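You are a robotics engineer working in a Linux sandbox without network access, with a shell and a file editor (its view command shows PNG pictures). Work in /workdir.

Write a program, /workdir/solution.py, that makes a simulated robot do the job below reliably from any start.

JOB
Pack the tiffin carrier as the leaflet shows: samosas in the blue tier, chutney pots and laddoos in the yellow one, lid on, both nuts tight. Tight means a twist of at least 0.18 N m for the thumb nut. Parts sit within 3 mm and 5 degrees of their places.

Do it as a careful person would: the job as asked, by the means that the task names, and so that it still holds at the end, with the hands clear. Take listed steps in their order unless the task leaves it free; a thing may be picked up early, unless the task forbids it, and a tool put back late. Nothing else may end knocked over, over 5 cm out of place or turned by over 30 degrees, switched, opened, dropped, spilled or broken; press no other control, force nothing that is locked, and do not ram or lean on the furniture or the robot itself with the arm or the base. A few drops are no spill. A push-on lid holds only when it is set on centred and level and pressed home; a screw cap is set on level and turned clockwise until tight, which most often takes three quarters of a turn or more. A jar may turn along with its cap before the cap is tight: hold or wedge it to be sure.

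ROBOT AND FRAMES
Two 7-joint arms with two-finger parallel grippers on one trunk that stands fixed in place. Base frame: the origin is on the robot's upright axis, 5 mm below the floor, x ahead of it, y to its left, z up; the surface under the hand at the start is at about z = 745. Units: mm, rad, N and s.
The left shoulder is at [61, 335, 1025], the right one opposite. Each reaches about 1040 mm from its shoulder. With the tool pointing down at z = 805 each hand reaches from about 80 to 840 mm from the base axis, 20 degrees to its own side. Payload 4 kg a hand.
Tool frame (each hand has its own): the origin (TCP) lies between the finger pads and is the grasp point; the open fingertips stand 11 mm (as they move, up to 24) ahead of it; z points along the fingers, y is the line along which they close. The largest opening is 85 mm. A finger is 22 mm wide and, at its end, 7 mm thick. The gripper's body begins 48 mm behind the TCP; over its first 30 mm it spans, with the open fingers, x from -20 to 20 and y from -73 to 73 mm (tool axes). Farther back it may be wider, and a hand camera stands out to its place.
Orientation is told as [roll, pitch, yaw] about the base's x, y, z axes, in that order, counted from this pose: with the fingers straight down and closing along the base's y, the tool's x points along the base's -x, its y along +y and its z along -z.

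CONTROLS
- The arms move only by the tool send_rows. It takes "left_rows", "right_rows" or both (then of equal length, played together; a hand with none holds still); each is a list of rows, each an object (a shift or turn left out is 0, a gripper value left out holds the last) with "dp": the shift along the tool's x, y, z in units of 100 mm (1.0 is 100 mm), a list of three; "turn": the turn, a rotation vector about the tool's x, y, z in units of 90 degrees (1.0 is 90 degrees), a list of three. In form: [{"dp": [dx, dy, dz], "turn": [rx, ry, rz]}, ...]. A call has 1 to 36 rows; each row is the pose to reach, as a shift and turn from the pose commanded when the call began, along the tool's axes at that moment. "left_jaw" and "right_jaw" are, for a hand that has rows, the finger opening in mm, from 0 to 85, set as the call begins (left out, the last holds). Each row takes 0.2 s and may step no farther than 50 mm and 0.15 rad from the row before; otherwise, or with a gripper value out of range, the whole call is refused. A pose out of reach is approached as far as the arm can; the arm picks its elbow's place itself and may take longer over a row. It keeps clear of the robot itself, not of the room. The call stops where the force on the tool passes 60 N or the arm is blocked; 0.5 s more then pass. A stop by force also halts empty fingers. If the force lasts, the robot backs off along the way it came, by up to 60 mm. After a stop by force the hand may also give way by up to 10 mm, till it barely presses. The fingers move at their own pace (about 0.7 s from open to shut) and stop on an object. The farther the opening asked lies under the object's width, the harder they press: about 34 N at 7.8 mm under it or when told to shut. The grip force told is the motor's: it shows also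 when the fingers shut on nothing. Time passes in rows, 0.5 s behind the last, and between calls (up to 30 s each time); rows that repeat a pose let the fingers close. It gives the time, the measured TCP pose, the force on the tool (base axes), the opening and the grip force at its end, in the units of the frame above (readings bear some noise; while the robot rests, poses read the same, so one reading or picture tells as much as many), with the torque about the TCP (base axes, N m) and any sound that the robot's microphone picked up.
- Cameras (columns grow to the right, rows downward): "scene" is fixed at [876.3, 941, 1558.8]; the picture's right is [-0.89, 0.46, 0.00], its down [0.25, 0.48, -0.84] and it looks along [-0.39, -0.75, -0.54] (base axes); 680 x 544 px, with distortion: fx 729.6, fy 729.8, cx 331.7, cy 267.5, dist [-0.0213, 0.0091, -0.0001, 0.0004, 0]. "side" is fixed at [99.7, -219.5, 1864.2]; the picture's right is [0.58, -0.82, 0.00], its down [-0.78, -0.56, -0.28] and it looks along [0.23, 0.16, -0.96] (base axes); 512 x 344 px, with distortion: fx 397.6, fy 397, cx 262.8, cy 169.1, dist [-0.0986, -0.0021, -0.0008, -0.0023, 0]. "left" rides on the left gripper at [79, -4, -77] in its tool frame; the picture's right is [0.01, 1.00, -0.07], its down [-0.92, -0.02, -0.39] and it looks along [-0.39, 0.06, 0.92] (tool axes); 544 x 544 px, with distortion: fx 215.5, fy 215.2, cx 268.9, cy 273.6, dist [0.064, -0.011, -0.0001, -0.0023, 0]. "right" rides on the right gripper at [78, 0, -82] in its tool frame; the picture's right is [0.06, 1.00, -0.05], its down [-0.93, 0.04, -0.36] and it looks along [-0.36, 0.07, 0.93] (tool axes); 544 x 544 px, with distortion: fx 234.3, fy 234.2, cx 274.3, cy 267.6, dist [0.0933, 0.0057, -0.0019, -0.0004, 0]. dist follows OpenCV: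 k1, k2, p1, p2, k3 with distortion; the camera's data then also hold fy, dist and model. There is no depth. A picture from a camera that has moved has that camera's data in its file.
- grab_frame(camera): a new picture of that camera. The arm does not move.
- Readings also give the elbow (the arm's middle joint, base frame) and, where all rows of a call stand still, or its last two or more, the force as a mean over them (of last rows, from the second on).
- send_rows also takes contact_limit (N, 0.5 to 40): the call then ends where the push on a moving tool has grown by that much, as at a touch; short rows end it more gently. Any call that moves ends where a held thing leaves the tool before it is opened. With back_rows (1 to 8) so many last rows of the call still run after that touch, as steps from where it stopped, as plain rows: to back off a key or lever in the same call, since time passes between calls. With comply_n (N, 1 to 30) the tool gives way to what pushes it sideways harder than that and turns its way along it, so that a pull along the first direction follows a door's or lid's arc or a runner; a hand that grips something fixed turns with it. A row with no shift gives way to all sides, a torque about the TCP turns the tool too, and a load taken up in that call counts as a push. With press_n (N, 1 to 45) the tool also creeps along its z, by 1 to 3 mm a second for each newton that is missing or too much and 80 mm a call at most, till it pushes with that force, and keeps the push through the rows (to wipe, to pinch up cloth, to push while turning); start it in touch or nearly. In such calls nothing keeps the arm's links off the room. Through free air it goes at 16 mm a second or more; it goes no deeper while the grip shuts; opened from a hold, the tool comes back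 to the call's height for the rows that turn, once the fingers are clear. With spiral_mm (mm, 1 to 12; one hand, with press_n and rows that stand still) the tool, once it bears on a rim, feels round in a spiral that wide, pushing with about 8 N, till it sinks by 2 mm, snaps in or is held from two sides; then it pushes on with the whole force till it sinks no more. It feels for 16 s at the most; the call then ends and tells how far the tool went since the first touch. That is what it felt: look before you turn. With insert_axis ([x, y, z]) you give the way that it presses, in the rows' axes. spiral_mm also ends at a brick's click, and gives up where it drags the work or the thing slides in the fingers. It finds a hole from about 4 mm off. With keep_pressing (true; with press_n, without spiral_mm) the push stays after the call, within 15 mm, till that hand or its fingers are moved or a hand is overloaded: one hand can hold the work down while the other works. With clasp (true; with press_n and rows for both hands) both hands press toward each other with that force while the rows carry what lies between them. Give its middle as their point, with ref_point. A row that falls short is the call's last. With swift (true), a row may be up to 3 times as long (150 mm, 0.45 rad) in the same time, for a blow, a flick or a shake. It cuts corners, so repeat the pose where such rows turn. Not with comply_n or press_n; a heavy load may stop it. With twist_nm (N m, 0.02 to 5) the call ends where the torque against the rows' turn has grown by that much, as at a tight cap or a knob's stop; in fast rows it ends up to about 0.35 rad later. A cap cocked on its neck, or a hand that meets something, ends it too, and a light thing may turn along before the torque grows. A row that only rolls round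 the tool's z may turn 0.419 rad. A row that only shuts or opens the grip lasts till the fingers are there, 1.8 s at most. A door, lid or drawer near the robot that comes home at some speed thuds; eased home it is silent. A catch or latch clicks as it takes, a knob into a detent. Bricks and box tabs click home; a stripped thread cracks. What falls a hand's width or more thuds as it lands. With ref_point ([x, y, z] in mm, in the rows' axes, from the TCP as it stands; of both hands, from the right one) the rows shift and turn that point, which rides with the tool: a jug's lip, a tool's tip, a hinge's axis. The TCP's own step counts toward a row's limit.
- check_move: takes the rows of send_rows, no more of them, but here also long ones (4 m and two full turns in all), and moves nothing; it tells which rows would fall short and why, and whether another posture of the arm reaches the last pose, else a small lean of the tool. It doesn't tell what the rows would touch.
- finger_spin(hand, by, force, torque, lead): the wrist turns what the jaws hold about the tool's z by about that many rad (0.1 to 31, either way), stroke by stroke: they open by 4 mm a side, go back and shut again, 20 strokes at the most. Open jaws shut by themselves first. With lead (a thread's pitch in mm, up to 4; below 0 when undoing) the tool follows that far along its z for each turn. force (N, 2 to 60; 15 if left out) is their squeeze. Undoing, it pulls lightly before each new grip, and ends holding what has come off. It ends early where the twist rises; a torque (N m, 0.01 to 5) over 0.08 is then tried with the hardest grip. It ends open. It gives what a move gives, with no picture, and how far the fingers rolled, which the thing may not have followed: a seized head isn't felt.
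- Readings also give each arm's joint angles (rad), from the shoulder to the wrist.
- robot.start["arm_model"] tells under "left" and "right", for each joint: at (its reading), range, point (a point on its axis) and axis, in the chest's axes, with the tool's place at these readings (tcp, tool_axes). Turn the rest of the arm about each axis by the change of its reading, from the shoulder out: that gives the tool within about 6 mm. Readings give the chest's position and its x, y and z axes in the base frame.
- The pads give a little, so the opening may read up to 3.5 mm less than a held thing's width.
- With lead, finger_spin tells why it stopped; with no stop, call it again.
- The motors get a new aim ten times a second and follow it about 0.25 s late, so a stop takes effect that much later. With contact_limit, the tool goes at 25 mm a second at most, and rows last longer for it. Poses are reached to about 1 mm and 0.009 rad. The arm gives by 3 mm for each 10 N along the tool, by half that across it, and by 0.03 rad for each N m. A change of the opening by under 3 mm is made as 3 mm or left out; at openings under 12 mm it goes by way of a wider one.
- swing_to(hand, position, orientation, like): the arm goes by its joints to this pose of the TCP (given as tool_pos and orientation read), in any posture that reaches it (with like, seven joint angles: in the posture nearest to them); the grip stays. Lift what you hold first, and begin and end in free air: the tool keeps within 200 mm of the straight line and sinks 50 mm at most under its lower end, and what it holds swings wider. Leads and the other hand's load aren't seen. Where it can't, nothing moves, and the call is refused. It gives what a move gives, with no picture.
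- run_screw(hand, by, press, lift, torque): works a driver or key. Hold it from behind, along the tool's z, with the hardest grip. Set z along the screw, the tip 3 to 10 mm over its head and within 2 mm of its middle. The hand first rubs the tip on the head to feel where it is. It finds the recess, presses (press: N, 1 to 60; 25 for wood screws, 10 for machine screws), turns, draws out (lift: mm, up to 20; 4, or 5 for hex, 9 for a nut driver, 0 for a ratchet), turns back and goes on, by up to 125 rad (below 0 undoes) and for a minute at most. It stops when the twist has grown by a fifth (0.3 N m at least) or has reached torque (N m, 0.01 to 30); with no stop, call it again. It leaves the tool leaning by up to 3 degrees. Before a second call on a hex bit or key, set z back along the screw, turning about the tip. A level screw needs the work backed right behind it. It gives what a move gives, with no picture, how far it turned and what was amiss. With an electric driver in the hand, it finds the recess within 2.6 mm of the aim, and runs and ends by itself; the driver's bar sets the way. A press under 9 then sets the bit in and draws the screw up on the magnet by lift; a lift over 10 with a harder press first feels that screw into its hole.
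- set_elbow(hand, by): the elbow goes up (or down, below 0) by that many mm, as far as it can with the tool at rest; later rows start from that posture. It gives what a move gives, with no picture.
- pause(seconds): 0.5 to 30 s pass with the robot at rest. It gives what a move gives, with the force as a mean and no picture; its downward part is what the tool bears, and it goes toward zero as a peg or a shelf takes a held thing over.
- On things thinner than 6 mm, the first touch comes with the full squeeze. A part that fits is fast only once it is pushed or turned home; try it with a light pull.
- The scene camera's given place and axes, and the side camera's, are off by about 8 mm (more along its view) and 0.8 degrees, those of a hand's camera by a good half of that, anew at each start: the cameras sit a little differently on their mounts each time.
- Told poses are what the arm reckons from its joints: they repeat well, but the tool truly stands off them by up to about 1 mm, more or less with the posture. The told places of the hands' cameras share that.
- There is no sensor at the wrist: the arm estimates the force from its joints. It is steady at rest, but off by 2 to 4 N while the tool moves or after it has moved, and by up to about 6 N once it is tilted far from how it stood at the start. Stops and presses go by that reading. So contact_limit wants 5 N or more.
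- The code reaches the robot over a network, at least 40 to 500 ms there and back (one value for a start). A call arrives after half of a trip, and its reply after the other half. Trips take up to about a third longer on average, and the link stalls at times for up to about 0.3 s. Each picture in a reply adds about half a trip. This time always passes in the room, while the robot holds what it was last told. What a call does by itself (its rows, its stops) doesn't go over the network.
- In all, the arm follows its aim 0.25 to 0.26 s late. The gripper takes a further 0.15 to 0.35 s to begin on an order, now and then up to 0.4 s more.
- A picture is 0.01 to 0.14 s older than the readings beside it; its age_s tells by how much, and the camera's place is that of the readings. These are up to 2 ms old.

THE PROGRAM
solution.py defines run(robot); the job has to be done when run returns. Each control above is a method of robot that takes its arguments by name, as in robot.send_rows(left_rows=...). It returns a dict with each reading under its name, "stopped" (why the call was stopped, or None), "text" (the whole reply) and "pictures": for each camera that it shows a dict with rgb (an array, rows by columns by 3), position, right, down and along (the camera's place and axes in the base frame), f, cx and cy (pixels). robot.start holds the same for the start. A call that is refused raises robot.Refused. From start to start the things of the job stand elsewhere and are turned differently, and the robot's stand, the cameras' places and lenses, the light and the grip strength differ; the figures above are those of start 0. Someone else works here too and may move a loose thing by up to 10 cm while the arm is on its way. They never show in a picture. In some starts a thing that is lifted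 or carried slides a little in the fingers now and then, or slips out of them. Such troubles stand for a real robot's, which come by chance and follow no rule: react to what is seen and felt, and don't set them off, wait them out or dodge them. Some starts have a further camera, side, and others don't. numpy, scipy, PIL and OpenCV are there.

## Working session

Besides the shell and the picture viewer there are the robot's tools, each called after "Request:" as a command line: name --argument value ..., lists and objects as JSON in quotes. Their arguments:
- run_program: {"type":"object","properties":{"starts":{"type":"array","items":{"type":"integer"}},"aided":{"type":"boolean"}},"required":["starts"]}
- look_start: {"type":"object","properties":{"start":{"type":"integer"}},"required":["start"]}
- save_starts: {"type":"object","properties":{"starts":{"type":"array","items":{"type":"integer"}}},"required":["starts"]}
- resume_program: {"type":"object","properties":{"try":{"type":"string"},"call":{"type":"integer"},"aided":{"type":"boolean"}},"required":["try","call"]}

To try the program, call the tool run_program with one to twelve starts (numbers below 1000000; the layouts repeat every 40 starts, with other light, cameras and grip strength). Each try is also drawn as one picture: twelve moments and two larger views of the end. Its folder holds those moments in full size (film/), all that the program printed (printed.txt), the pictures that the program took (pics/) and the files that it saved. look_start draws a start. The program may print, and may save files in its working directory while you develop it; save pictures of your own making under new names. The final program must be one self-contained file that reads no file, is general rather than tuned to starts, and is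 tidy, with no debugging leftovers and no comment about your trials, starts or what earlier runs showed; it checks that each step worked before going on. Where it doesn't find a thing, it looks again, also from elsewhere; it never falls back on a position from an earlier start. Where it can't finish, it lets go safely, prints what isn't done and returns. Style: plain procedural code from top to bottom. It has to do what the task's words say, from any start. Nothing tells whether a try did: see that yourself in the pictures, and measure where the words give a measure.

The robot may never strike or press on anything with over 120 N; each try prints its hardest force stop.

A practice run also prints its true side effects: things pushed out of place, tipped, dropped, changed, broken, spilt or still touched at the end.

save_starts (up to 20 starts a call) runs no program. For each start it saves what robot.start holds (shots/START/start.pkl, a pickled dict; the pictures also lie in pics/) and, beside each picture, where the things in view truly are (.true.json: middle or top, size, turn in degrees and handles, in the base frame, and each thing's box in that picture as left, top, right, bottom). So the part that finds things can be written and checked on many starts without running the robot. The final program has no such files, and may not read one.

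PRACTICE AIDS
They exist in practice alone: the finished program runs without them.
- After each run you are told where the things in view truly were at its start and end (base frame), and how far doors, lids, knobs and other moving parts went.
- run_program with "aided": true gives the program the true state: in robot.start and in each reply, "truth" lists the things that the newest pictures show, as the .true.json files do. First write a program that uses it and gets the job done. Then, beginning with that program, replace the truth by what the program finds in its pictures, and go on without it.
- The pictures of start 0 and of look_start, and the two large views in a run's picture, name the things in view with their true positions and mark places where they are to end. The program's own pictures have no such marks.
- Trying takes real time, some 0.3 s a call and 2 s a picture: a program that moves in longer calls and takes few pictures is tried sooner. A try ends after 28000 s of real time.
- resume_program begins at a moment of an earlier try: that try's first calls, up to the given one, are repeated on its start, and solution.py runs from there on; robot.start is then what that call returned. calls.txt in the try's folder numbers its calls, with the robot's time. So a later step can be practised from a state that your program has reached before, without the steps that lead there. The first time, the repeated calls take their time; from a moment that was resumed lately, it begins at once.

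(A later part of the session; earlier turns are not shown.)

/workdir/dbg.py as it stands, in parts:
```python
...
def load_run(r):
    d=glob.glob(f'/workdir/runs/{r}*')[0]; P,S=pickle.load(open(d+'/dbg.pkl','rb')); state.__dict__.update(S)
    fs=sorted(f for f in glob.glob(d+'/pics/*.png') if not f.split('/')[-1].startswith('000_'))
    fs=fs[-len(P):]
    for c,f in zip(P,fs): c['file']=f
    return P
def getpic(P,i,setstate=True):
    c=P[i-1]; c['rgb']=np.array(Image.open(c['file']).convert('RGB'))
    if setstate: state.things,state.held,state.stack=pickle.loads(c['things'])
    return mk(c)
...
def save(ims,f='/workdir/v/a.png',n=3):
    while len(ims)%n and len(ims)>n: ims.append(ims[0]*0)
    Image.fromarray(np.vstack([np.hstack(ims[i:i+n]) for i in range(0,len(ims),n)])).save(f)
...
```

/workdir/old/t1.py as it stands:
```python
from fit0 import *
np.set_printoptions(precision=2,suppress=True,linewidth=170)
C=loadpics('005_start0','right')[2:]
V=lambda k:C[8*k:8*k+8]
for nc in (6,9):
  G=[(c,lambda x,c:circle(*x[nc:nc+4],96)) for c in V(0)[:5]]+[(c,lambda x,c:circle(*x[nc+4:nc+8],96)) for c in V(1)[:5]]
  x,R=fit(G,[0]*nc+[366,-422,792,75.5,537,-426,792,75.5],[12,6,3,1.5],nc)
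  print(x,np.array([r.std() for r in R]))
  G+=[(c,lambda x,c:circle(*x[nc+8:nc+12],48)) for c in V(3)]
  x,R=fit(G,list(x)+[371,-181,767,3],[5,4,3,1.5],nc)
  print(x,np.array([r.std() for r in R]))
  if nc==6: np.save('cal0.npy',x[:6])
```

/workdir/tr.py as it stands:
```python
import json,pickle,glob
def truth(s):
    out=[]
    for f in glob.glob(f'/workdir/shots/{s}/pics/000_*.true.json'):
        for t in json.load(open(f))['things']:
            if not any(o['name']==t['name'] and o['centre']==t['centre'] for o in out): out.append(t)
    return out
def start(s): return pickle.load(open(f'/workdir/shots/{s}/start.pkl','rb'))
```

```bash
cd /workdir && cat dbg.py; cat src/c_vision.py; ls runs/031_start3/pics | sed -n '165,176p'
```

```text
from dev import *
import dev
from PIL import Image
def load_run(r):
    d=glob.glob(f'/workdir/runs/{r}*')[0]; P,S=pickle.load(open(d+'/dbg.pkl','rb')); state.__dict__.update(S)
    fs=sorted(f for f in glob.glob(d+'/pics/*.png') if not f.split('/')[-1].startswith('000_'))
    fs=fs[-len(P):]
    for c,f in zip(P,fs): c['file']=f
    return P
def getpic(P,i,setstate=True):
    c=P[i-1]; c['rgb']=np.array(Image.open(c['file']).convert('RGB'))
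    if setstate: state.things,state.held,state.stack=pickle.loads(c['things'])
    return mk(c)
def true_things(c):
    out=[]
    for q in c['truth']:
        k=NAMES.get(q['name'])
        if k:
            p=np.array([*q['centre'][:2],q['foot_top_z'][0]],float); y=np.radians(q['yaw'])
            if k=='samosa': y+=np.pi/2; p-=5.65*state.scale*heading(y)
            out.append(make_thing(k,p,spin(y)))
    return out
def save(ims,f='/workdir/v/a.png',n=3):
    while len(ims)%n and len(ims)>n: ims.append(ims[0]*0)
    Image.fromarray(np.vstack([np.hstack(ims[i:i+n]) for i in range(0,len(ims),n)])).save(f)
np.set_printoptions(precision=2,suppress=True,linewidth=200)


# ---------------------------------------------------------------- pictures

def make_picture(hand, data, tool, opening):
    """A white-balanced picture with its camera and a mask of what the gripper leaves free."""
    image = data["rgb"].astype(np.float32)
    if hand not in state.white:
        pixels = image[:300:4, ::4].reshape(-1, 3) + 1
        state.white[hand] = np.median(pixels / pixels.mean(1, keepdims=True), 0)
    pic = SimpleNamespace(hand=hand, data=data, image=cv2.GaussianBlur(image / state.white[hand], (0, 0), 0.7),
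                          free=np.ones(image.shape[:2], np.uint8), tcp=tool[0],
                          arm=spin(bearing(tool[0] - SHOULDER[hand])))
    mount_camera(pic)
    p, R = tool
    tip, half = fingertip(opening), opening / 2
    for side in (-1, 1):
        finger = np.vstack([box((-12, 12), (half - 0.5, half + 9), (tip + 2,)),
                            box((-14, 14), (half - 0.5, half + 17), (tip - 40,))])
        link = np.vstack([box((-16, 16), (half + 8, half + 32), (tip - 34,)), box((-20, 20), (5, 85), (-55,))])
        for piece in (finger, link):
            blank_out(pic, p + (piece * [1, side, 1]) @ R.T)
    pic.free[int(project(pic, p + R @ [0, 0, -28])[1]):] = 0
    pic.free[:4] = pic.free[:, :4] = pic.free[:, -4:] = 0
    return pic


def mount_camera(pic):
    """Sets the camera's place: the told one, corrected for the errors of its mount and of the arm."""
    mount_shift, mount_turn, arm_shift, arm_turn = state.correction[pic.hand]
    told = np.array([pic.data["right"], pic.data["down"], pic.data["along"]], float)
    sag = rotation(pic.arm @ arm_turn)
    pic.position = pic.tcp + arm_shift + sag @ (pic.data["position"] + mount_shift @ told - pic.tcp)
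    pic.axes = rotation(mount_turn).T @ told @ sag.T


def project(pic, points):
    q = (points - pic.position) @ pic.axes.T
    depth = np.maximum(q[..., 2], 0.4 * norm(q[..., :2]) + 1e-6)
    x, y = q[..., 0] / depth, q[..., 1] / depth
    k1, k2, p1, p2, k3 = pic.data["dist"]
    r = x * x + y * y
    gain = 1 + np.polyval([k3, k2, k1, 0], np.minimum(r, 3.0))
    u = x * gain + 2 * p1 * x * y + p2 * (r + 2 * x * x)
    v = y * gain + p1 * (r + 2 * y * y) + 2 * p2 * x * y
    return np.stack([pic.data["f"] * u + pic.data["cx"], pic.data["fy"] * v + pic.data["cy"]], -1)


def blank_out(pic, points):
    cv2.fillConvexPoly(pic.free, cv2.convexHull(project(pic, points).round().astype(np.int32)), 0)


def sample(image, pixels, interpolation):
    pixels = pixels.astype(np.float32)
    return cv2.remap(image, pixels[..., 0], pixels[..., 1], interpolation)


def in_view(pic, points):
    rays = points - pic.position
    free = sample(pic.free, np.array(project(pic, points), ndmin=3), cv2.INTER_NEAREST).reshape(points.shape[:-1])
    return (free > 0) & (rays @ pic.axes[2] > 0.55 * norm(rays))


def hidden_by(cover, pic, points):
    """Which points a tier's wall or the lid hides from the camera."""
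    height = SHAPES[cover.kind].height
    q = (points - cover.p) @ cover.R / state.scale
    ray = (pic.position - points) @ cover.R
    ray = ray[:, :2] / np.maximum(ray[:, 2:], 1)
    low, high = np.maximum(-q[:, 2], 0), height - q[:, 2]
    nearest = np.clip(-(q[:, :2] * ray).sum(1) / ((ray * ray).sum(1) + 1e-9), low, high)
    behind = norm(q[:, :2] + ray * nearest[:, None]) < TIER_RADIUS - 1
    if cover.kind in TIERS:
        inside = (norm(q[:, :2]) < TIER_INSIDE + 1) & (q[:, 2] > 0)
        behind = np.where(inside, norm(q[:, :2] + ray * high[:, None]) > TIER_INSIDE - 1, behind)
    return behind & (high > 0.5)


# ---------------------------------------------------------------- fitting shapes to edges

def outline(thing, pic):
    """The visible points of a thing's outlines, their outward normals in the picture and their parts."""
    points, normals, parts = [], [], []
    for number, (local, _) in enumerate(SHAPES[thing.kind].parts):
        corners = at(thing, local)
        pixels = project(pic, corners)
        i = cv2.convexHull(pixels.astype(np.float32), returnPoints=False)[:, 0]
        j = np.roll(i, -1)
        sides = pixels[j] - pixels[i]
        lengths = norm(sides) + 1e-9
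        ends = np.cumsum(lengths)
        count = int(np.clip(ends[-1] / 3, 6 if number else 20, 60 if number else 120))
        along = (np.arange(count) + 0.5) * ends[-1] / count
        k = np.searchsorted(ends, along)
        share = ((ends[k] - along) / lengths[k])[:, None]
        points.append(corners[i[k]] * share + corners[j[k]] * (1 - share))
        normals.append(sides[k, ::-1] * [1, -1] / lengths[k, None])
        parts.append(np.full(count, number))
    points, normals, parts = np.vstack(points), np.vstack(normals), np.concatenate(parts)
    seen = in_view(pic, points)
    for cover in [thing] + [t for t in state.things if t.kind != thing.kind and t is not state.held]:
        if cover.kind in TIERS + ("lid",) and apart(cover.p, thing.p) < 250:
            seen &= ~hidden_by(cover, pic, points)
    return points[seen], normals[seen], parts[seen]


def find_edges(thing, pic, reach):
    """Looks across the outlines for edges. Gives points, normals, parts, offsets in px and which were found."""
    points, normals, parts = outline(thing, pic)
    if not len(points):
        return points, normals, parts, np.zeros(0), np.zeros(0, bool)
    steps = np.arange(-np.ceil(2 * reach) - 2, np.ceil(2 * reach) + 3) / 2
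    profile = sample(pic.image, project(pic, points)[:, None] + steps[:, None] * normals[:, None], cv2.INTER_CUBIC)
    change = profile[:, :-2] - profile[:, 2:]
    strength = norm(change)
    on_its_own_colour = thing.kind in ("samosa", "laddoo", "nut") and any(
        t.kind == "yellow" and apart(t.p, thing.p) < TIER_RADIUS for t in state.things)
    for number, (_, colour) in enumerate(SHAPES[thing.kind].parts):
        if colour is not None and not on_its_own_colour:
            strength[parts == number] = change[parts == number] @ colour
    rows = np.arange(len(points))
    peaks = (strength[:, 1:-1] >= strength[:, :-2]) & (strength[:, 1:-1] >= strength[:, 2:])
    k = np.argmax(strength[:, 1:-1] * peaks * (1 - 0.4 * (steps[2:-2] / steps[-3]) ** 2), 1)
    before, peak, after = strength[rows, k], strength[rows, k + 1], strength[rows, k + 2]
    found = peaks[rows, k] & (peak > 4.5)
    offsets = steps[k + 2] + found * 0.25 * (before - after) / np.minimum(before - 2 * peak + after, -1e-6)
    return points, normals, parts, offsets, found


def pixels_per_mm(pic, point):
    return pic.data["f"] / max((point - pic.position) @ pic.axes[2], 40)


def shows(pic, thing):
    return in_view(pic, at(thing, SHAPES[thing.kind].parts[0][0])).mean() > 0.25


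def edge_equations(thing, pic, reach):
    """The edges' offsets, and how they change with the thing's pose, the scale and the camera's corrections."""
    reach = max(1.5, reach * pixels_per_mm(pic, thing.p))
    points, normals, _, offsets, found = find_edges(thing, pic, reach)
    points, normals = points[found], normals[found]
    slope = ((project(pic, points + 0.1 * np.eye(3)[:, None]) - project(pic, points)) * normals).sum(2).T / 0.1
    jacobian = np.c_[slope, np.cross(points - middle(thing), slope), (slope * (points - thing.p)).sum(1),
                     -slope @ pic.axes.T, -np.cross(points - pic.position, slope) @ pic.axes.T,
                     -slope, -np.cross(points - pic.tcp, slope) @ pic.arm]
    return jacobian, offsets[found], max(0.4, reach / 4)


def fit(things, pics, reaches, shift=(20, 20, 5), tipping=1e-4, turning=0.5, calibrate=False):
    """Moves the things onto their edges, searched for within each of the reaches (mm) in turn.

    shift, tipping and turning say how far the given poses may be off. With calibrate, the parts'
    scale and the cameras' corrections are adjusted too.
    """
    n = 6 * len(things)
    shared = np.r_[0.03, np.tile([4, 4, 8, 0.01, 0.01, 0.01, 0.8, 0.8, 0.8, 0.003, 0.003, 1e-5], 2)]
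    own = [[*shift, tipping, tipping, turning if SHAPES[t.kind].period else 1e-4] for t in things]
    spread = np.r_[np.ravel(own), shared * (1 if calibrate else 1e-6)]
    total = np.zeros(len(spread))
    pairs = [(np.r_[6 * i:6 * i + 6, n, n + 1 + 12 * HANDS.index(pic.hand) + np.arange(12)], t, pic)
             for i, t in enumerate(things) for pic in pics if shows(pic, t)]
    for reach in reaches:
        blocks = [(columns, *edge_equations(t, pic, reach)) for columns, t, pic in pairs]
        step = np.zeros(len(spread))
        for softening in (3, 2, 1.4, 1, 1):
            lhs, rhs = np.diag(spread ** -2.0), -total / spread ** 2
            for columns, jacobian, offsets, width in blocks:
                weighted = jacobian.T / (1 + ((offsets - jacobian @ step[columns]) / (width * softening)) ** 2)
                weighted /= (2 * width) ** 2
                lhs[np.ix_(columns, columns)] += weighted @ jacobian
                rhs[columns] += weighted @ offsets
            step = spread * np.linalg.solve(lhs * np.outer(spread, spread), rhs * spread)
        total += step
        for thing, change in zip(things, step[:n].reshape(-1, 6)):
            centre = middle(thing) + change[:3]
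            thing.R = rotation(change[3:]) @ thing.R
            thing.p = thing.p + centre - middle(thing)
        if calibrate:
            state.scale *= 1 + step[n]
            for hand, change in zip(HANDS, step[n + 1:].reshape(2, 4, 3)):
                state.correction[hand] += change
            for pic in pics:
                mount_camera(pic)


def agreement(thing, pics, slack=0.7, details=True):
    """The share of a thing's visible outlines that lie on edges; its body and its details count alike."""
    hits, counts = np.zeros(2), np.zeros(2)
    for pic in pics:
        if shows(pic, thing):
            width = max(0.8, slack * pixels_per_mm(pic, thing.p))
            _, _, parts, offsets, found = find_edges(thing, pic, 2 * width)
            detail = parts > 0
            hits += np.bincount(detail, found * np.exp(-0.5 * (offsets / width) ** 2), 2)
            counts += np.bincount(detail, minlength=2)
    return (hits / np.maximum(counts, (20, 6)))[:len(SHAPES[thing.kind].parts) if details else 1].mean()


# ---------------------------------------------------------------- finding things

MAP_STEP = 2.0
WORK_MIDDLE, WORK_EXTENT = (550.0, 0.0), (420.0, 680.0)
GOOD_FIT = {"blue": 0.5, "yellow": 0.5, "frame": 0.45, "lid": 0.55, "samosa": 0.6, "pot": 0.55, "laddoo": 0.55,
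            "nut": 0.55}


def disc(radius, size):
    y, x = np.mgrid[-size:size + 1, -size:size + 1]
    return np.clip(radius - np.hypot(x, y) + 0.5, 0, 1).astype(np.float32)


def likeness(kind, pics, grid):
    """For each point of a level grid, how much it looks like the middle of such a thing."""
    colour = SHAPES[kind].parts[0][1]
    radius = SHAPES[kind].radius * state.scale / MAP_STEP
    size = int(1.3 * radius) + 6
    total, views = 0, 0
    for pic in pics:
        steepness = (pic.position[2] - grid[..., 2]) / norm(pic.position - grid)
        seen = cv2.erode(in_view(pic, grid).astype(np.float32), np.ones((3, 3))) * steepness ** 8
        plan = sample(pic.image, project(pic, grid), cv2.INTER_LINEAR)
        if colour is None:
            down, across = np.gradient(plan.mean(2))
            edge = across + 1j * down
            total = total + seen * edge ** 2 / (np.abs(edge) ** 2 + 9)
        else:
            total = total + seen * np.clip(plan @ colour / (plan.max(2) + 15), 0, 0.5) * 2
        views = views + seen
    mean = total / np.maximum(views, 0.02)
    if colour is None:
        y, x = np.mgrid[-size:size + 1, -size:size + 1]
        ring = disc(radius + 1.5, size) - disc(radius - 1.5, size)
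        ring = ring / ring.sum() * np.exp(2j * np.arctan2(y, x))
        return 2 * (cv2.filter2D(mean.real, -1, ring.real) + cv2.filter2D(mean.imag, -1, ring.imag))
    inner = disc(radius, size)
    ring = disc(1.3 * radius + 5, size) - disc(1.3 * radius, size)
    return cv2.filter2D(mean, -1, inner / inner.sum() - (kind not in LARGE) * ring / ring.sum())


def candidates(kind, pics, centre, extent, most):
    """The likeliest places of such things, within extent of a centre and at its height."""
    xs, ys = (np.arange(-e, e, MAP_STEP) + c for c, e in zip(centre, extent))
    lift = SHAPES[kind].waist * state.scale
    grid = np.stack(np.broadcast_arrays(xs[None], ys[:, None], centre[2] + lift), -1)
    value = likeness(kind, pics, grid).astype(np.float32)
    peaks = (value >= cv2.dilate(value, np.ones((17, 17)))) & (value > 0.18)
    return (grid[peaks] - lift * UP)[np.argsort(-value[peaks])[:most]]


def nearest_pictures(thing, pics):
    return sorted((pic for pic in pics if shows(pic, thing)), key=lambda pic: norm(pic.position - thing.p))[:6]


def refined(guess, pics):
    """A fitted and scored copy of a guess. It stands level unless leaning fits clearly better; a laddoo keeps its lie."""
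    pics = nearest_pictures(guess, pics)
    level = turned(guess, -lean_of(guess.R[:, 2]) * (guess.kind != "laddoo"))
    fit([level], pics, (8, 5, 3, 2, 1.5))
    if level.kind == "frame":
        fit_rods(level, pics, 20)
    level.score = agreement(level, pics)
    if level.score > 0.88 or level.score < 0.15 or level.kind in ("frame", "laddoo"):
        return level
    leaning = make_thing(guess.kind, *((guess.p, guess.R) if tilt(guess) > 0.05 else (level.p, level.R)))
    fit([leaning], pics, (8, 5, 3, 2, 1.5), shift=(20, 20, 20), tipping=0.3)
    leaning.score = agreement(leaning, pics)
    return leaning if leaning.score > level.score + 0.08 and tilt(leaning) > 0.04 else level


def fit_rods(frame, pics, play):
    """Fits the frame after a fine search over its turn, since one side of a rod looks like the other."""
    guesses = [make_thing("frame", frame.p, spin(a) @ frame.R) for a in np.linspace(-1, 1, 17) * min(play, 6) / ROD_SPAN]
    frame.R = max(guesses, key=lambda t: agreement(t, pics)).R
    fit([frame], pics, (1.5, 1, 1), shift=(play, play, play), turning=play / ROD_SPAN)


def fitted_at(kind, p, pics):
    """Fits a thing that stands near p, turned in any way."""
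    period = SHAPES[kind].period
    turns = np.arange(0, period, 0.06 if kind in LARGE else 0.26) if period else [0.0]
    guesses = [make_thing(kind, p, spin(a)) for a in turns]
    near = nearest_pictures(guesses[0], pics)[:3]
    return refined(max(guesses, key=lambda t: agreement(t, near, 2.5)), pics)


def overlaps(a, b):
    """Whether two things would fill the same room. A small thing may lie in or on a large one."""
    if (a.kind in LARGE) != (b.kind in LARGE):
        small, large = (b, a) if a.kind in LARGE else (a, b)
        distance, height = apart(small.p, large.p), small.p[2] - large.p[2]
        in_wall = large.kind in TIERS and abs(distance - TIER_RADIUS) < 10 and height < 30
        return in_wall or (distance < TIER_RADIUS and height < -2.5)
    near = apart(middle(a), middle(b)) < 0.7 * (SHAPES[a.kind].radius + SHAPES[b.kind].radius)
    return near and abs(lowest(a) - lowest(b)) < 25


def sightings(kind, pics, centre, extent, most, others):
    """Well-fitting things of a kind, within extent of a centre and at its height, where no others are."""
    found = []
    for p in candidates(kind, pics, centre, extent, most) if pics else ():
        if not any(overlaps(make_thing(kind, p, np.eye(3)), t) for t in others):
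            thing = fitted_at(kind, p, pics)
            whole = any(in_view(pic, at(thing, SHAPES[kind].parts[0][0])).mean() > 0.7 for pic in pics)
            odd = any(t.kind in TIERS and not t.packed and apart(t.p, thing.p) < TIER_RADIUS for t in others)
            if whole and thing.score > GOOD_FIT[kind] + 0.25 * odd and -16 < lowest(thing) - state.board < 130:
                found.append(thing)
    return [thing for thing in found if not any(overlaps(thing, t) for t in others)]


def credit(thing):
    """How far a sighting is believed: less so where such a thing couldn't be taken before."""
    return thing.score - 0.3 * sum(t.kind == thing.kind and apart(t.p, thing.p) < 15 for t in state.doubted)


def detect(kinds, pics, height=0.0):
    """Adds to the known things the missing ones of these kinds that the pictures show."""
    centre = np.array([*WORK_MIDDLE, state.board + height])
    found = [thing for kind in kinds if missing(kind)
             for thing in sightings(kind, pics, centre, WORK_EXTENT, 5 if kind in LARGE else 22, state.things)]
    for thing in sorted(found, key=credit, reverse=True):
        if missing(thing.kind) and not any(overlaps(thing, t) for t in state.things):
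            state.things.append(thing)


def locate(thing, pics):
    """Updates a known thing from new pictures, searching round its last place. Tells whether it was seen."""
    found = [refined(thing, pics)]
    if found[0].score < GOOD_FIT[thing.kind] + 0.05:
        carried_along = thing.packed and thing.kind in LARGE
        others = [t for t in state.things if t is not thing and t is not state.held and not (t.packed and carried_along)]
        found += sightings(thing.kind, pics, thing.p, (220, 220), 6, others)
    best = max(found, key=lambda t: t.score)
    if best.score < GOOD_FIT[thing.kind]:
        return False
    thing.p, thing.R, thing.score = best.p, best.R, best.score
    return True


def missing(kind):
    return COUNT[kind] - sum(t.kind == kind for t in state.things)


# ---------------------------------------------------------------- how a laddoo lies

LADDOO_RESTS = np.radians([0, 43, 74, 102, 138, 170])


def off_floor(thing):
    """How high a thing's lowest point is over the nearest surface that could bear it."""
    floors = [at(t, TIER_FLOOR * UP)[2] for t in state.things if t.kind in TIERS and apart(t.p, thing.p) < TIER_INSIDE]
    return min((lowest(thing) - z for z in floors or (state.board, state.board - BOARD_THICKNESS)), key=abs)


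def outline_misfit(thing, pics):
    """How far the edges stray from a thing's outline, in mm, whatever its place and size in each picture."""
    errors = []
    for pic in pics:
        scale = pixels_per_mm(pic, thing.p)
        _, normals, _, offsets, found = find_edges(thing, pic, 3.5 * scale)
        if found.sum() > 25:
            terms = np.c_[normals[found], np.ones(found.sum())]
            errors.append(np.abs(offsets[found] - terms @ np.linalg.pinv(terms) @ offsets[found]).mean() / scale)
    return np.mean(errors or [1.0])


def find_lie(laddoo, pics):
    """Tells from its outlines on which of its faces a laddoo rests, and where its top points."""
    upright = turned(laddoo, -lean_of(laddoo.R[:, 2]))
    options = []
    for angle in LADDOO_RESTS:
        ways = np.linspace(0, 2 * np.pi, int(1 + 24 * np.sin(angle)), endpoint=False)
        best = min((turned(upright, angle * heading(a)) for a in ways), key=lambda t: outline_misfit(t, pics))
        best = min((turned(best, a * UP) for a in np.linspace(-0.15, 0.15, 11)), key=lambda t: outline_misfit(t, pics))
        fit([best], pics, (3, 2, 1.5))
        options.append(best)
    best = min(options, key=lambda t: outline_misfit(t, pics) + 0.025 * min(abs(off_floor(t)), 3))
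    laddoo.p, laddoo.R = best.p, best.R
303_right.json
303_right.png
305_right.json
305_right.png
307_right.json
307_right.png
309_right.json
309_right.png
315_right.json
315_right.png
326_right.json
326_right.png
```

```bash
cd /workdir && cat src/b_shapes.py src/e_plan.py; grep -c "held thing left" runs/*/log.txt | grep -v ':0'
```

```text
# ---------------------------------------------------------------- the parts' shapes

BOARD_THICKNESS = 8.0
ROD_SPAN, ROD_TOP = 86.0, 105.6
TIER_RADIUS, TIER_INSIDE, TIER_HEIGHT, TIER_FLOOR, DIVIDER_TOP = 75.4, 71.6, 39.8, 4.1, 16.6
QUARTER_RADIUS = {"samosa": 42.2, "pot": 43.35, "laddoo": 43.0}
SEAT = {"frame": 0.0, "blue": 7.2, "yellow": 47.0, "lid": 86.7, "nut": 92.4}
EAR_UNDERSIDE = {"blue": 28.2, "yellow": 28.2, "lid": 0.0}
COUNT = {"blue": 1, "yellow": 1, "lid": 1, "frame": 1, "pot": 2, "samosa": 4, "laddoo": 2, "nut": 2}
TIERS = ("blue", "yellow")
SOFT = ("samosa", "laddoo")
DELICATE = SOFT + ("pot",)
SMALL = ("samosa", "pot", "laddoo", "nut")
LARGE = ("blue", "yellow", "lid", "frame")

WARM = np.array([0.7, 0.3, -1.0], np.float32)
GREEN = np.array([-1.6, 2.0, -0.4], np.float32)
BLUE = np.array([-1.0, 0.0, 1.0], np.float32)
BRASS = np.array([0.7, 0.3, -0.75], np.float32)
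DARK = np.full(3, -0.6, np.float32)


def lathe(profile, x=0.0, y=0.0, sides=36):
    a = np.arange(sides) * 2 * np.pi / sides
    return np.vstack([np.c_[x + r * np.cos(a), y + r * np.sin(a), np.full(sides, z)] for r, z in profile])


def box(x, y, z):
    return np.array([[a, b, c] for a in x for b in y for c in z], float)


def tier_shape(colour, rings):
    parts = [(lathe([(TIER_RADIUS, 1), (TIER_RADIUS, TIER_HEIGHT)], sides=90), colour),
             (box((-70, 70), (-1.8, 1.8), (TIER_FLOOR, DIVIDER_TOP)), -colour),
             (box((-1.8, 1.8), (-70, 70), (TIER_FLOOR, DIVIDER_TOP)), -colour)]
    surface = [lathe([(TIER_RADIUS, TIER_HEIGHT), (TIER_INSIDE, TIER_HEIGHT)], sides=72),
               np.linspace([-70, 0, DIVIDER_TOP], [70, 0, DIVIDER_TOP], 36),
               np.linspace([0, -70, DIVIDER_TOP], [0, 70, DIVIDER_TOP], 36)]
    for side in (-1, 1):
        ear = lathe([(11.3, 37.8)], side * ROD_SPAN)
        parts += [(ear, None), (lathe([(3.5, 37.8)], side * ROD_SPAN), None)]
        surface.append(ear[::3])
        if rings:
            parts.append((lathe([(23.8, TIER_FLOOR), (23.8, 13)], side * 30.65, side * 30.65), -colour))
    return SimpleNamespace(parts=parts, surface=np.vstack(surface), radius=TIER_RADIUS, height=TIER_HEIGHT,
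                           waist=25.0, period=np.pi)


def frame_shape():
    parts = [(lathe([(75.5, SEAT["blue"])], sides=90), None)]
    surface = [parts[0][0]]
    for side in (-1, 1):
        x = side * ROD_SPAN
        parts += [(box((side * 75, side * 96), (-9.6, 9.6), (SEAT["blue"],)), None),
                  (lathe([(2.7, SEAT["blue"]), (2.7, ROD_TOP)], x, sides=18), None)]
        surface += [parts[-2][0], lathe([(2.9, z) for z in (30, 55, 80, ROD_TOP)], x, sides=6)]
    return SimpleNamespace(parts=parts, surface=np.vstack(surface), radius=75.5, height=SEAT["blue"],
                           waist=SEAT["blue"], period=np.pi)


def lid_shape():
    handle = lathe([(6.35, -22.65), (6.35, 22.65)], sides=18)[:, [0, 2, 1]] + 32.3 * UP
    parts = [(lathe([(75.2, 5.65)], sides=90), None), (handle, DARK)]
    surface = [parts[0][0], box((-5, 5), np.linspace(-34, 34, 9), (38,))]
    for side in (-1, 1):
        ear = lathe([(11.3, 5.65)], side * ROD_SPAN)
        parts += [(ear, None), (lathe([(3.5, 5.65)], side * ROD_SPAN), None)]
        surface.append(ear[::3])
    return SimpleNamespace(parts=parts, surface=np.vstack(surface), radius=75.2, height=5.65, waist=5.65,
                           period=np.pi)


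def samosa_shape():
    layers = [np.vstack([lathe([(r, z)], *core * heading(a)[:2], sides=18) for a in np.radians([0, 120, 240])])
              for core, r, z in ((17.5, 1.7, 0), (22.5, 5.1, 8.7), (22.5, 5.1, 12.0), (17.5, 1.7, 20.7))]
    corners = np.linspace(layers[2][::3], layers[3][::3], 5).reshape(-1, 3)
    surface = np.vstack([corners, lathe([(16.5, 12), (10, 20.7)], sides=6)])
    return SimpleNamespace(parts=[(np.vstack(layers), WARM)], surface=surface, radius=20.0, height=20.7,
                           waist=10.4, period=2 * np.pi / 3)


def round_shape(profile, colour, waist):
    return SimpleNamespace(parts=[(lathe(profile), colour)], surface=lathe(profile, sides=14),
                           radius=max(profile)[0], height=profile[-1][1], waist=waist, period=0.0)


def nut_shape():
    shape = round_shape([(12.8, 0), (12.8, 14)], BRASS, 12.0)
    shape.parts = [(lathe([(12.8, 14)]), BRASS), (lathe([(2.9, 14)]), DARK)]
    return shape


# parts: convex pieces whose outlines show in pictures, each with the colour that marks its inside;
# surface: points that the gripper has to keep clear of; period: the turn after which it looks alike.
SHAPES = {
    "blue": tier_shape(BLUE, rings=False),
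    "yellow": tier_shape(WARM, rings=True),
    "frame": frame_shape(),
    "lid": lid_shape(),
    "samosa": samosa_shape(),
    "pot": round_shape([(18.4, 0), (19.4, 2), (20.7, 26), (20.7, 30.2), (19.6, 31.4)], GREEN, 18.0),
    "laddoo": round_shape([(9.7, 0), (15.1, 5.2), (17.6, 13.6), (15.4, 23.2), (8.5, 29.7), (2, 30.9)], WARM, 14.5),
    "nut": nut_shape(),
}


def make_thing(kind, p, R):
    return SimpleNamespace(kind=kind, p=np.array(p, float), R=np.array(R, float), score=0.0, packed=False)


def at(thing, local):
    """Points of a thing's nominal shape in the base frame."""
    return thing.p + state.scale * np.asarray(local, float) @ thing.R.T


def middle(thing):
    return at(thing, SHAPES[thing.kind].waist * UP)


def turned(thing, vector):
    """A copy of a thing, turned about its middle."""
    copy = make_thing(thing.kind, thing.p, rotation(vector) @ thing.R)
    copy.p += middle(thing) - middle(copy)
    return copy


def lowest(thing):
    shape = SHAPES[thing.kind]
    return min(thing.p[2], at(thing, np.vstack([shape.parts[0][0], shape.surface]))[:, 2].min())


def tilt(thing):
    return norm(lean_of(thing.R[:, 2]))


def apart(p, q):
    """The distance as seen from above."""
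    return norm((p - q)[..., :2])


def the(kind):
    return next(t for t in state.things if t.kind == kind)


def fingertip(opening):
    """How far the fingertips stand ahead of the TCP."""
    return np.interp(opening, [12, 26, 36, 45, 55, 70, 85], [24, 23.6, 22.8, 21.7, 19.8, 15.9, 10.7])


# ---------------------------------------------------------------- choosing grips and places

# For each grip: the width between the fingers, the play added to take hold and the play added to let go.
GRIP = {"samosa": (44.2, 13, 3), "laddoo": (35.1, 14, 4), "pot": (40.7, 13, 4), "nut": (24.7, 13, 10),
        "cross": (25.5, 10, 9), "wall": (3.8, 16, 12), "lid": (12.8, 22, 14), "frame": (5.8, 26, 18)}


def grips(thing):
    """The ways to take a thing: the tool's pose, the jaw's openings and how much each way is disliked."""
    kind, axes = thing.kind, thing.R
    pitches = [(0, a, 0) for a in (0, -0.2, 0.2, -0.4, 0.4)]
    if kind in TIERS:
        diagonals = np.radians([135, 45] if kind == "blue" else [135])
        holds = [("cross", (0, 0, TIER_FLOOR), a, -2.4, pitches[:1], 0) for a in diagonals]
        holds += [("wall", 73.5 * heading(a) + 31 * UP, a, 9, pitches, 60) for a in np.radians([50, 90, 130, -50, -90, -130])]
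    elif kind == "lid":
        holds = [(kind, (0, 0, 32.3), 0, 12, [(a, b, 0) for a in (0, -0.15, 0.15, -0.3, 0.3) for _, b, _ in pitches], 0)]
    elif kind == "frame":
        holds = [(kind, (side * ROD_SPAN, 0, 68), 0, 17, pitches, 0) for side in (-1, 1)]
    elif kind == "samosa":
        holds = [(kind, 5.6 * heading(a) + 10.4 * UP, a, 3.9, pitches, 0) for a in np.radians([0, 120, 240])]
    else:
        height, depth = {"pot": (28, 10), "laddoo": (13.6, 5), "nut": (7, 3.8)}[kind]
        lean = lean_of(thing.R[:, 2])
        axes = rotation(lean)
        ways = [bearing(lean)] if norm(lean) > 0.1 else np.arange(12) * np.pi / 12
        if norm(lean) > 0.1:
            pitches = [(0, side * norm(lean) + a, 0) for side in (-1, 1) for a in np.linspace(-0.9, 0.9, 13)]
        if norm(lean) > 0.7:
            height, depth = SHAPES[kind].height / 2, 5
        holds = [(kind, height * UP, a, depth, pitches, 0) for a in ways]
    options = []
    for name, point, closing, depth, leans, dislike in holds:
        width, to_take, to_release = GRIP[name]
        width *= 1 if name == "cross" else state.scale
        for flip in (-1, 1):
            for lean in leans:
                R = axes @ tool_axes(closing + flip * np.pi / 2, lean)
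                slant = norm(lean_of(-R[:, 2]))
                if slant < 1.0:
                    p = at(thing, point) + R[:, 2] * (depth - (kind == "nut") * 8 * slant - fingertip(width))
                    options.append(SimpleNamespace(name=name, p=p, R=R, width=width, take=width + to_take,
                                                   release=width + to_release, cost=dislike + 60 * slant))
    return options


def clearance(p, R, shut, jaw, points):
    """How near the gripper and its camera get to any of these points, coming along the tool's axis and closing."""
    x, y, z = ((points - p) @ R).T
    y, tip, inner, half = np.abs(y), fingertip(shut), shut / 2, jaw / 2
    pieces = [(-11, 11, inner, half + 7, tip), (-11, 11, inner, half + 10, tip - 19),
              (-14, 14, inner, half + 16, tip - 32), (-20, 20, inner, half + 32, tip - 42),
              (-20, 20, 0, 74, -48), (-46, 46, 0, 50, -76), (20, 108, 0, 30, -62)]
    gaps = [np.max([x0 - x, x - x1, y0 - y, y - y1, z - end], 0) for x0, x1, y0, y1, end in pieces]
    return np.min(gaps, initial=50)


def drop_height(p, R, grip, points):
    """From how high food has to be let go for the fingers to stay clear of the dividers and the other food."""
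    return next((h for h in np.arange(0.5, 14, 0.5) if clearance(p + h * UP, R, grip.width, grip.release, points) > 1.2),
                np.inf)


def height_of_hand(p, R, jaw):
    """The height of the lowest corner of the fingers, or of the gripper and its camera less a margin."""
    corners = [box((-11, 11), (-jaw / 2 - 7, jaw / 2 + 7), (fingertip(jaw),)), box((-60, 120), (-45, 45), (-55,))]
    return (p + np.vstack(corners) @ R.T)[:, 2].min()


def obstacles(thing, centre):
    """Points on the other things round a place."""
    near = [t for t in state.things if t is not thing and apart(t.p, centre) < 240]
    return np.vstack([np.zeros((0, 3))] + [at(t, SHAPES[t.kind].surface) for t in near])


def crowding(p, R, grip, points, floor):
    """A cost for a tight spot, and for the camera's standing towards the leaflet; infinite where the hand touches."""
    gap = clearance(p, R, grip.width, grip.take, points)
    if gap < 0.5 or height_of_hand(p, R, grip.width) < floor + 0.5:
        return np.inf
    rear = max(q[0] - 0.55 * (q[2] - state.board) for q in (p + R @ [108, 0, -62], p - 150 * R[:, 2] + [50, 0, 0]))
    return 200 / gap * (gap < 20) + 2 * max(0, rear - state.back)


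def make_place(anchor, local, yaw=None, closing=None):
    """A place for a thing, in an anchor's axes: its turn there, or for round things the way the jaws should close."""
    return SimpleNamespace(anchor=anchor, local=np.array(local, float), yaw=yaw, closing=closing)


def spot_on_board(p, yaw=None):
    return make_place(make_thing("board", (p[0], p[1], state.board), np.eye(3)), (0, 0, 0), yaw)


def turns_into(thing, grip, place):
    """The rotations that take a gripped thing into a place."""
    lean = lean_of(thing.R[:, 2])
    upright = rotation(-lean * min(1, 1.25 / (norm(lean) + 1e-9)))
    base = bearing(place.anchor.R[:, 0])
    if place.yaw is not None:
        angles = base + place.yaw - bearing(upright @ thing.R[:, 0]) + np.arange(0, 6.2, SHAPES[thing.kind].period)
    elif place.closing is not None:
        angles = base + place.closing - bearing(upright @ grip.R[:, 1]) + np.array([0, np.pi])
    else:
        angles = np.arange(8) * np.pi / 4
    return [spin(a) @ upright for a in angles]


def within_reach(hand, p, R):
    return reachable(hand, p, R) and reachable(hand, np.r_[(p - 50 * R[:, 2])[:2], cruise_height()], R)


def plan(thing, places):
    """The best hand, grip and turn for taking a thing to one of these places, or None."""
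    points, floor = obstacles(thing, thing.p), lowest(thing)
    picks = []
    for grip in grips(thing):
        hands = [hand for hand in HANDS if within_reach(hand, grip.p, grip.R)]
        cost = grip.cost + crowding(grip.p, grip.R, grip, points, floor) if hands else np.inf
        picks += [(cost + apart(grip.p, SHOULDER[hand]) / 40 + 6 * (hand in state.resting)
                   + state.random.uniform(0, 1 + 25 * state.setbacks), hand, grip) for hand in hands]
    surroundings = [obstacles(thing, at(place.anchor, place.local)) for place in places]
    best = SimpleNamespace(cost=np.inf, pick_cost=np.inf)
    for pick_cost, hand, grip in sorted(picks, key=lambda pick: pick[0]):
        if pick_cost >= best.cost - 2 or pick_cost > best.pick_cost + 15:
            break
        for number, (place, points) in enumerate(zip(places, surroundings)):
            packing = place.anchor.kind != "board"
            for turn in turns_into(thing, grip, place):
                R = turn @ grip.R
                p = at(place.anchor, place.local + SHAPES[thing.kind].waist * UP) + turn @ (grip.p - middle(thing))
                if (packing and thing.kind in SMALL and R[2, 2] > -0.999) or not within_reach(hand, p, R):
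                    continue
                if packing:
                    cost = 4 * (R[:, 0] @ (p - place.anchor.p) > 10) + 4 * drop_height(p, R, grip, points)
                else:
                    cost = number + crowding(p, R, grip, points, state.board - 1)
                cost += pick_cost + 0.5 * abs(winding(hand, p, R) - winding(hand, grip.p, grip.R))
                if cost < best.cost:
                    best = SimpleNamespace(cost=cost, pick_cost=pick_cost, hand=hand, grip=grip, place=place, R=R)
    return best if best.cost < np.inf else None


def plan_nudge(thing, place):
    """The best hand and high, light grip for sliding food that lies a little off into its place, or None."""
    goal = at(place.anchor, place.local)
    if thing.kind == "samosa":
        turn = spin(wrap(bearing(place.anchor.R[:, 0]) + place.yaw - bearing(thing.R[:, 0]), SHAPES["samosa"].period))
        width, offset, ways = 38.6, 5.1, bearing(thing.R[:, 0]) + np.radians([0, 120, 240])
    else:
        turn = np.eye(3)
        width, offset, ways = 35.0, 0.0, bearing(goal - place.anchor.p) + np.radians([90, 80, 100])
    points = obstacles(thing, goal)
    width *= state.scale
    options = []
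    for way in ways:
        reach = state.scale * (offset * heading(way) + 15 * UP) + fingertip(width) * UP
        p = np.r_[thing.p[:2], goal[2]] + reach
        for hand, R in ((hand, tool_axes(way + flip * np.pi / 2)) for hand in HANDS for flip in (-1, 1)):
            gap = clearance(p, R, width, width + 6, points)
            if gap > -1.5 and within_reach(hand, p, R):
                cost = -10 * min(gap, 1.5) + 6 * (hand in state.resting) + state.random.uniform(0, 1 + 5 * state.setbacks)
                options.append(SimpleNamespace(cost=cost, hand=hand, width=width, p=p, R=R,
                                               goal=goal + turn @ reach, goal_R=turn @ R))
    return min(options, key=lambda option: option.cost, default=None)


def board_grid(margin):
    """Points that lie this far inside the area spanned by the things that stood level on the board."""
    hull = cv2.convexHull(np.array(state.footings, np.float32))
    x, y, width, depth = cv2.boundingRect(hull)
    return np.array([(a, b, state.board) for a in range(x, x + width, 8) for b in range(y, y + depth, 8)
                     if cv2.pointPolygonTest(hull, (float(a), float(b)), True) > margin]).reshape(-1, 3)


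def distance_to(thing, points):
    """How far points are from a thing's footprint, ears included."""
    distance = apart(points, thing.p) - state.scale * (28 if thing.kind == "samosa" else SHAPES[thing.kind].radius)
    if thing.kind in LARGE:
        for side in (-1, 1):
            distance = np.minimum(distance, apart(points, at(thing, (side * ROD_SPAN, 0, 0))) - 12)
    return distance


def stretch(points):
    """The distance from the farther shoulder."""
    return np.maximum(*(apart(points, SHOULDER[hand]) for hand in HANDS))


def free_spots(thing, reserved=(), avoid=()):
    """The best free spots on the board to set a thing down, where both hands reach it if that can be."""
    grid = board_grid(14)
    radius = state.scale * (98 if thing.kind in LARGE else 28)
    others = [t for t in state.things if t is not thing] + list(reserved)
    room = np.min([distance_to(t, grid) - 12 * (t.kind == "frame") for t in others], 0) - radius
    nearest = np.minimum(*(apart(grid, SHOULDER[hand]) for hand in HANDS))
    cost = -np.minimum(room, 30) + 0.3 * np.maximum(stretch(grid) - 660, 0) + apart(grid, thing.p) / 50
    spots = []
    for i in np.argsort(cost):
        if room[i] > 3 and 270 < nearest[i] < 680 and len(spots) < 8 and all(apart(grid[i], p) > 35 for p in [*spots, *avoid]):
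            spots.append(grid[i])
    return [spot_on_board(p) for p in spots]
runs/013_start1/log.txt:1
runs/014_start0/log.txt:1
runs/014_start1/log.txt:1
runs/015_start1/log.txt:4
runs/015_start4/log.txt:1
runs/015_start7/log.txt:1
runs/015_start9/log.txt:4
runs/016_start1/log.txt:7
runs/016_start9/log.txt:12
runs/017_start1/log.txt:3
runs/018_start0/log.txt:6
runs/018_start12/log.txt:3
runs/018_start41/log.txt:5
runs/018_start7/log.txt:10
runs/018_start9/log.txt:8
runs/022_start1/log.txt:2
runs/028_start42/log.txt:1
runs/031_start1/log.txt:1
runs/031_start12/log.txt:3
runs/031_start13/log.txt:1
runs/031_start17/log.txt:3
runs/031_start2/log.txt:2
runs/031_start3/log.txt:1
```

```bash
cd /workdir && for r in runs/028_* runs/031_*; do echo == $r; grep -B2 -A1 "held thing left" $r/log.txt | sed -e 's/\[ */[/g; s/  */ /g' | cut -c1-130; done; cat > /tmp/a.py <<'E'
from dbg import *
P=load_run('031_start3')
ims=[]
for i in (84,85,86):
    pic=getpic(P,i); ims.append(P[i-1]['rgb'])
print([ (q['name'],q['centre'],q['yaw'],q['tilt'],q['foot_top_z']) for q in P[85]['truth'] if 'tier' in q['name'] or 'frame' in q['name'] or 'samosa' in q['name']])
save(ims)
E
PYTHONPATH=. python3 /tmp/a.py
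```

```text
== runs/028_start10
== runs/028_start12
== runs/028_start13
== runs/028_start17
== runs/028_start2
== runs/028_start3
== runs/028_start42
234 449 p63 settle left [516.4 -121.3 800.7] 20 = None e[-0. 0.1 -0. ] [2.8 -4.1 -6.1]
235 449 p63 . l {'contact_limit': 5} [516.3, -121.5, 791.6] F [0.2, -0.3, -1.0] T 0.01 w 44.8 0.1 
277 512 p63 . l {'left_jaw': 34.0} [516.1, -121.3, 792.5] F [-0.1, 0.4, 1.0] T 0.05 w 33.4 0.3 stopped in row 5 (left hand): the h
281 520 p63 close_gently left 38.75371100528236 = True 4.80 0.5
== runs/028_start6
== runs/031_start1
192 299 p51 pick_up = True 
192 299 p51 >put_into_carrier way(right c45 samosa lean0.00 to blue[616.6 0. 768.1])
193 299 p51 . r {} [497.9, 58.1, 929.3] F [0.6, 0.3, -0.2] T 0.06 w 45.8 0.0 heard: thud stopped in row 8 (right hand): the held t
193 302 p51 SHORT right [538.5 34.8 929.2] [497.9 58.1 929.3] [3. 2. 337.8] [0.801, 0.745, 0.162, 1.138, -0.119, 1.267, -2.059] Tr
== runs/031_start12
158 302 p55 settle right [495.5 -195.8 813.7] 20 = None e[0.1 0.3 -0.1] [2.8 1. 2.4]
159 302 p55 . r {'contact_limit': 5} [495.4, -195.4, 804.7] F [-0.7, 0.9, 3.2] T -0.08 w 45.2 0.1 
191 348 p55 . r {'right_jaw': 36.1} [495.7, -195.6, 805.3] F [-0.9, 0.5, 1.9] T -0.1 w 40.7 1.4 stopped in row 5 (right hand): the
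205 369 p55 close_gently right 39.66399019610146 = True 4.80 2.6
--
754 1655 p182 . l {'left_jaw': 36} [460.1, -73.2, 879.7] F [-0.1, 1.3, -2.2] T 0.31 w 36.5 0.0 
756 1660 p182 . l {'left_jaw': 0} [454.4, -85.6, 880.5] F [3.1, -12.6, -1.1] T -0.07 w 0.0 31.7 
757 1662 p182 . l {} [452.8, -83.4, 880.0] F [0.8, 1.5, -1.5] T 0.21 w 0.0 33.8 stopped in row 5 (left hand): the held thing left 
758 1664 p182 . r {'seconds': 1} [473.2, -244.8, 878.2] F [-1.1, -1.1, 0.9] T -0.14 w 25.5 41.1 
--
760 1666 p183 . l {'left_jaw': 36} [452.9, -83.5, 880.1] F [0.9, 1.5, -1.6] T 0.21 w 36.1 0.1 
762 1670 p183 . l {'left_jaw': 0} [454.9, -86.7, 881.4] F [4.8, -5.8, 0.6] T 0.01 w 0.0 31.9 
763 1672 p183 . l {} [452.6, -87.2, 881.2] F [0.9, -0.3, -2.0] T 0.1 w 0.0 31.6 stopped in row 4 (left hand): the held thing left 
764 1674 p183 . l {'left_jaw': 36} [452.7, -86.7, 881.1] F [0.6, 0.8, -2.4] T 0.08 w 36.1 0.2 
== runs/031_start13
768 1429 p189 . l {'left_jaw': 36} [497.9, -71.2, 872.5] F [0.8, 2.4, -0.8] T -0.02 w 36.5 0.0 
770 1432 p189 . l {'left_jaw': 0} [494.2, -78.2, 873.8] F [0.6, -9.8, 0.6] T -0.22 w 19.2 54.0 
771 1434 p189 . l {} [498.6, -70.4, 872.5] F [2.1, 1.5, -1.1] T 0.1 w 0.0 42.8 stopped in row 3 (left hand): the held thing left t
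772 1435 p189 . r {'seconds': 1} [488.3, -242.1, 872.4] F [-1.9, -0.4, -0.8] T -0.13 w 24.8 54.0 
== runs/031_start17
817 1585 p198 . r {'right_jaw': 36} [538.2, -209.3, 880.8] F [4.4, -1.2, 0.5] T -0.01 w 35.9 1.4 
819 1588 p198 . r {'right_jaw': 0} [535.6, -197.6, 882.6] F [-1.0, 10.7, 2.0] T 0.27 w 15.6 34.4 
820 1590 p198 . r {} [532.9, -200.4, 880.5] F [1.9, 1.4, 0.0] T -0.02 w 0.0 27.5 stopped in row 3 (right hand): the held thing lef
821 1591 p198 . r {'right_jaw': 36} [533.3, -201.0, 880.4] F [2.0, 1.6, -0.2] T 0.05 w 35.9 0.2 
823 1595 p198 . r {'right_jaw': 0} [534.6, -196.5, 882.2] F [4.0, 5.7, 0.2] T 0.12 w 0.0 24.9 
824 1596 p198 . r {} [530.9, -196.7, 879.6] F [0.9, 0.3, 0.5] T 0.01 w 0.0 28.5 stopped in row 2 (right hand): the held thing left
825 1598 p199 SHOW back L-0.35 R-0.88 [0.14, 0.01] 
--
829 1603 p199 . r {'right_jaw': 36} [528.6, -190.3, 880.3] F [1.6, 0.6, 0.5] T 0.01 w 35.9 0.1 
831 1607 p199 . r {'right_jaw': 0} [530.6, -196.8, 880.1] F [-1.7, 0.1, 0.2] T 0.1 w 0.0 24.7 
832 1609 p199 . l {} [482.0, -43.9, 882.0] F [-2.5, 1.6, 0.7] T 0.22 w 24.2 34.9 stopped in row 3 (right hand): the held thing lef
833 1610 p199 . r {'right_jaw': 36} [530.8, -197.1, 880.2] F [2.5, 0.1, -0.6] T 0.03 w 35.9 0.0 
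== runs/031_start2
222 362 p73 locate yellow[583.8 -441.1 741.7] y33.0 t0.0 s0.77 E[-0.2 -0.1 0.7 0. 0. ] [3] = True 
224 363 p73 . r {'contact_limit': 6} [582.4, -441.4, 770.6] F [0.6, 0.2, -0.7] T 0.07 w 36.0 0.1 
226 368 p73 . r {} [582.7, -441.2, 802.0] F [1.8, 1.2, 0.6] T -0.22 w 0.0 40.3 stopped in row 5 (right hand): the held thing left 
233 378 p76 look_round right [582.6 -441.3 741.3] = [3] 
--
515 798 p150 pick_up = True 
515 798 p150 >put_into_carrier way(right c17 lid lean0.00 to frame[544. -87.2 829.2])
516 798 p150 . r {} [386.4, -280.0, 910.4] F [2.6, 1.1, 0.2] T 0.09 w 0.0 64.7 heard: thud stopped in row 9 (right hand): the held
516 800 p150 SHORT right [429.8 -76.2 910.1] [386.4 -280. 910.4] [-3.9 0.7 -168.3] [-0.178, 0.269, -0.4, 2.068, 0.143, 0.833, -0.5
== runs/031_start3
279 444 p83 fit_in_hand right [1] = True yellow[436.3 -22.2 897. ] y86.9 t0.7 s0.82 E[0.5 -0.4 -0.6 -0.1 0. ] in[0.8 0. 30.4]
280 446 p83 >feel_in way(right c10 cross lean0.00 to frame[518.6 -114.5 805.3]) [518. -113.8 835.7] 31.242236264021727
281 446 p83 . r {} [518.1, -113.4, 871.1] F [-1.3, 0.6, 0.2] T -0.07 w 0.0 39.3 stopped in row 5 (right hand): the held thing left
285 455 p83 settle right [518. -113.8 870.9] 86.0 = None e[-0.2 -0.5 0.3] [-1.9 0.1 -1.2]Traceback (most recent call last):
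  File "/tmp/a.py", line 1, in <module>
    from dbg import *
  File "/workdir/dbg.py", line 1, in <module>
    from dev import *
  File "/workdir/dev.py", line 3, in <module>
    from mont import mont
  File "/workdir/mont.py", line 1, in <module>
    import pickle,sys,numpy as np,cv2
ModuleNotFoundError: No module named 'cv2'
```

View /workdir/v/a.png

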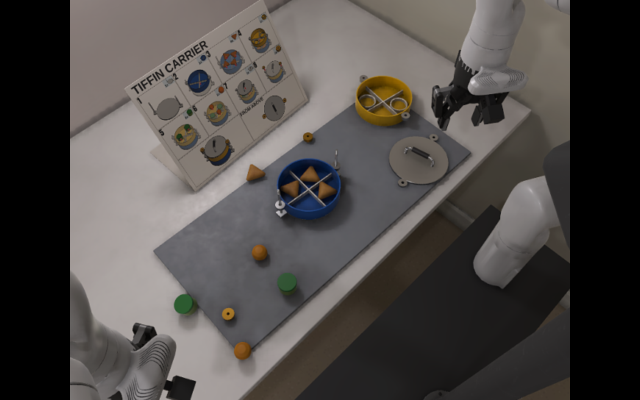

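```bash
cd /workdir && cp /tmp/a.py t1.py && python3 t1.py
```

```text
[('tiffin frame', [516.0, -111.0, 811.0], -93.0, 0, [757.0, 866.0]), ('blue tier', [517.0, -112.0, 785.0], 87.0, 0, [764.0, 805.0]), ('yellow tier', [515.0, -110.0, 827.0], 87.0, 4, [797.0, 856.0]), ('samosa', [487.0, -86.0, 779.0], 163.0, 0, [768.0, 790.0]), ('samosa', [539.0, -145.0, 779.0], 102.0, 0, [768.0, 790.0]), ('samosa', [549.0, -88.0, 779.0], -170.0, 0, [768.0, 790.0]), ('samosa', [484.0, -134.0, 779.0], 12.0, 0, [768.0, 790.0])]
```

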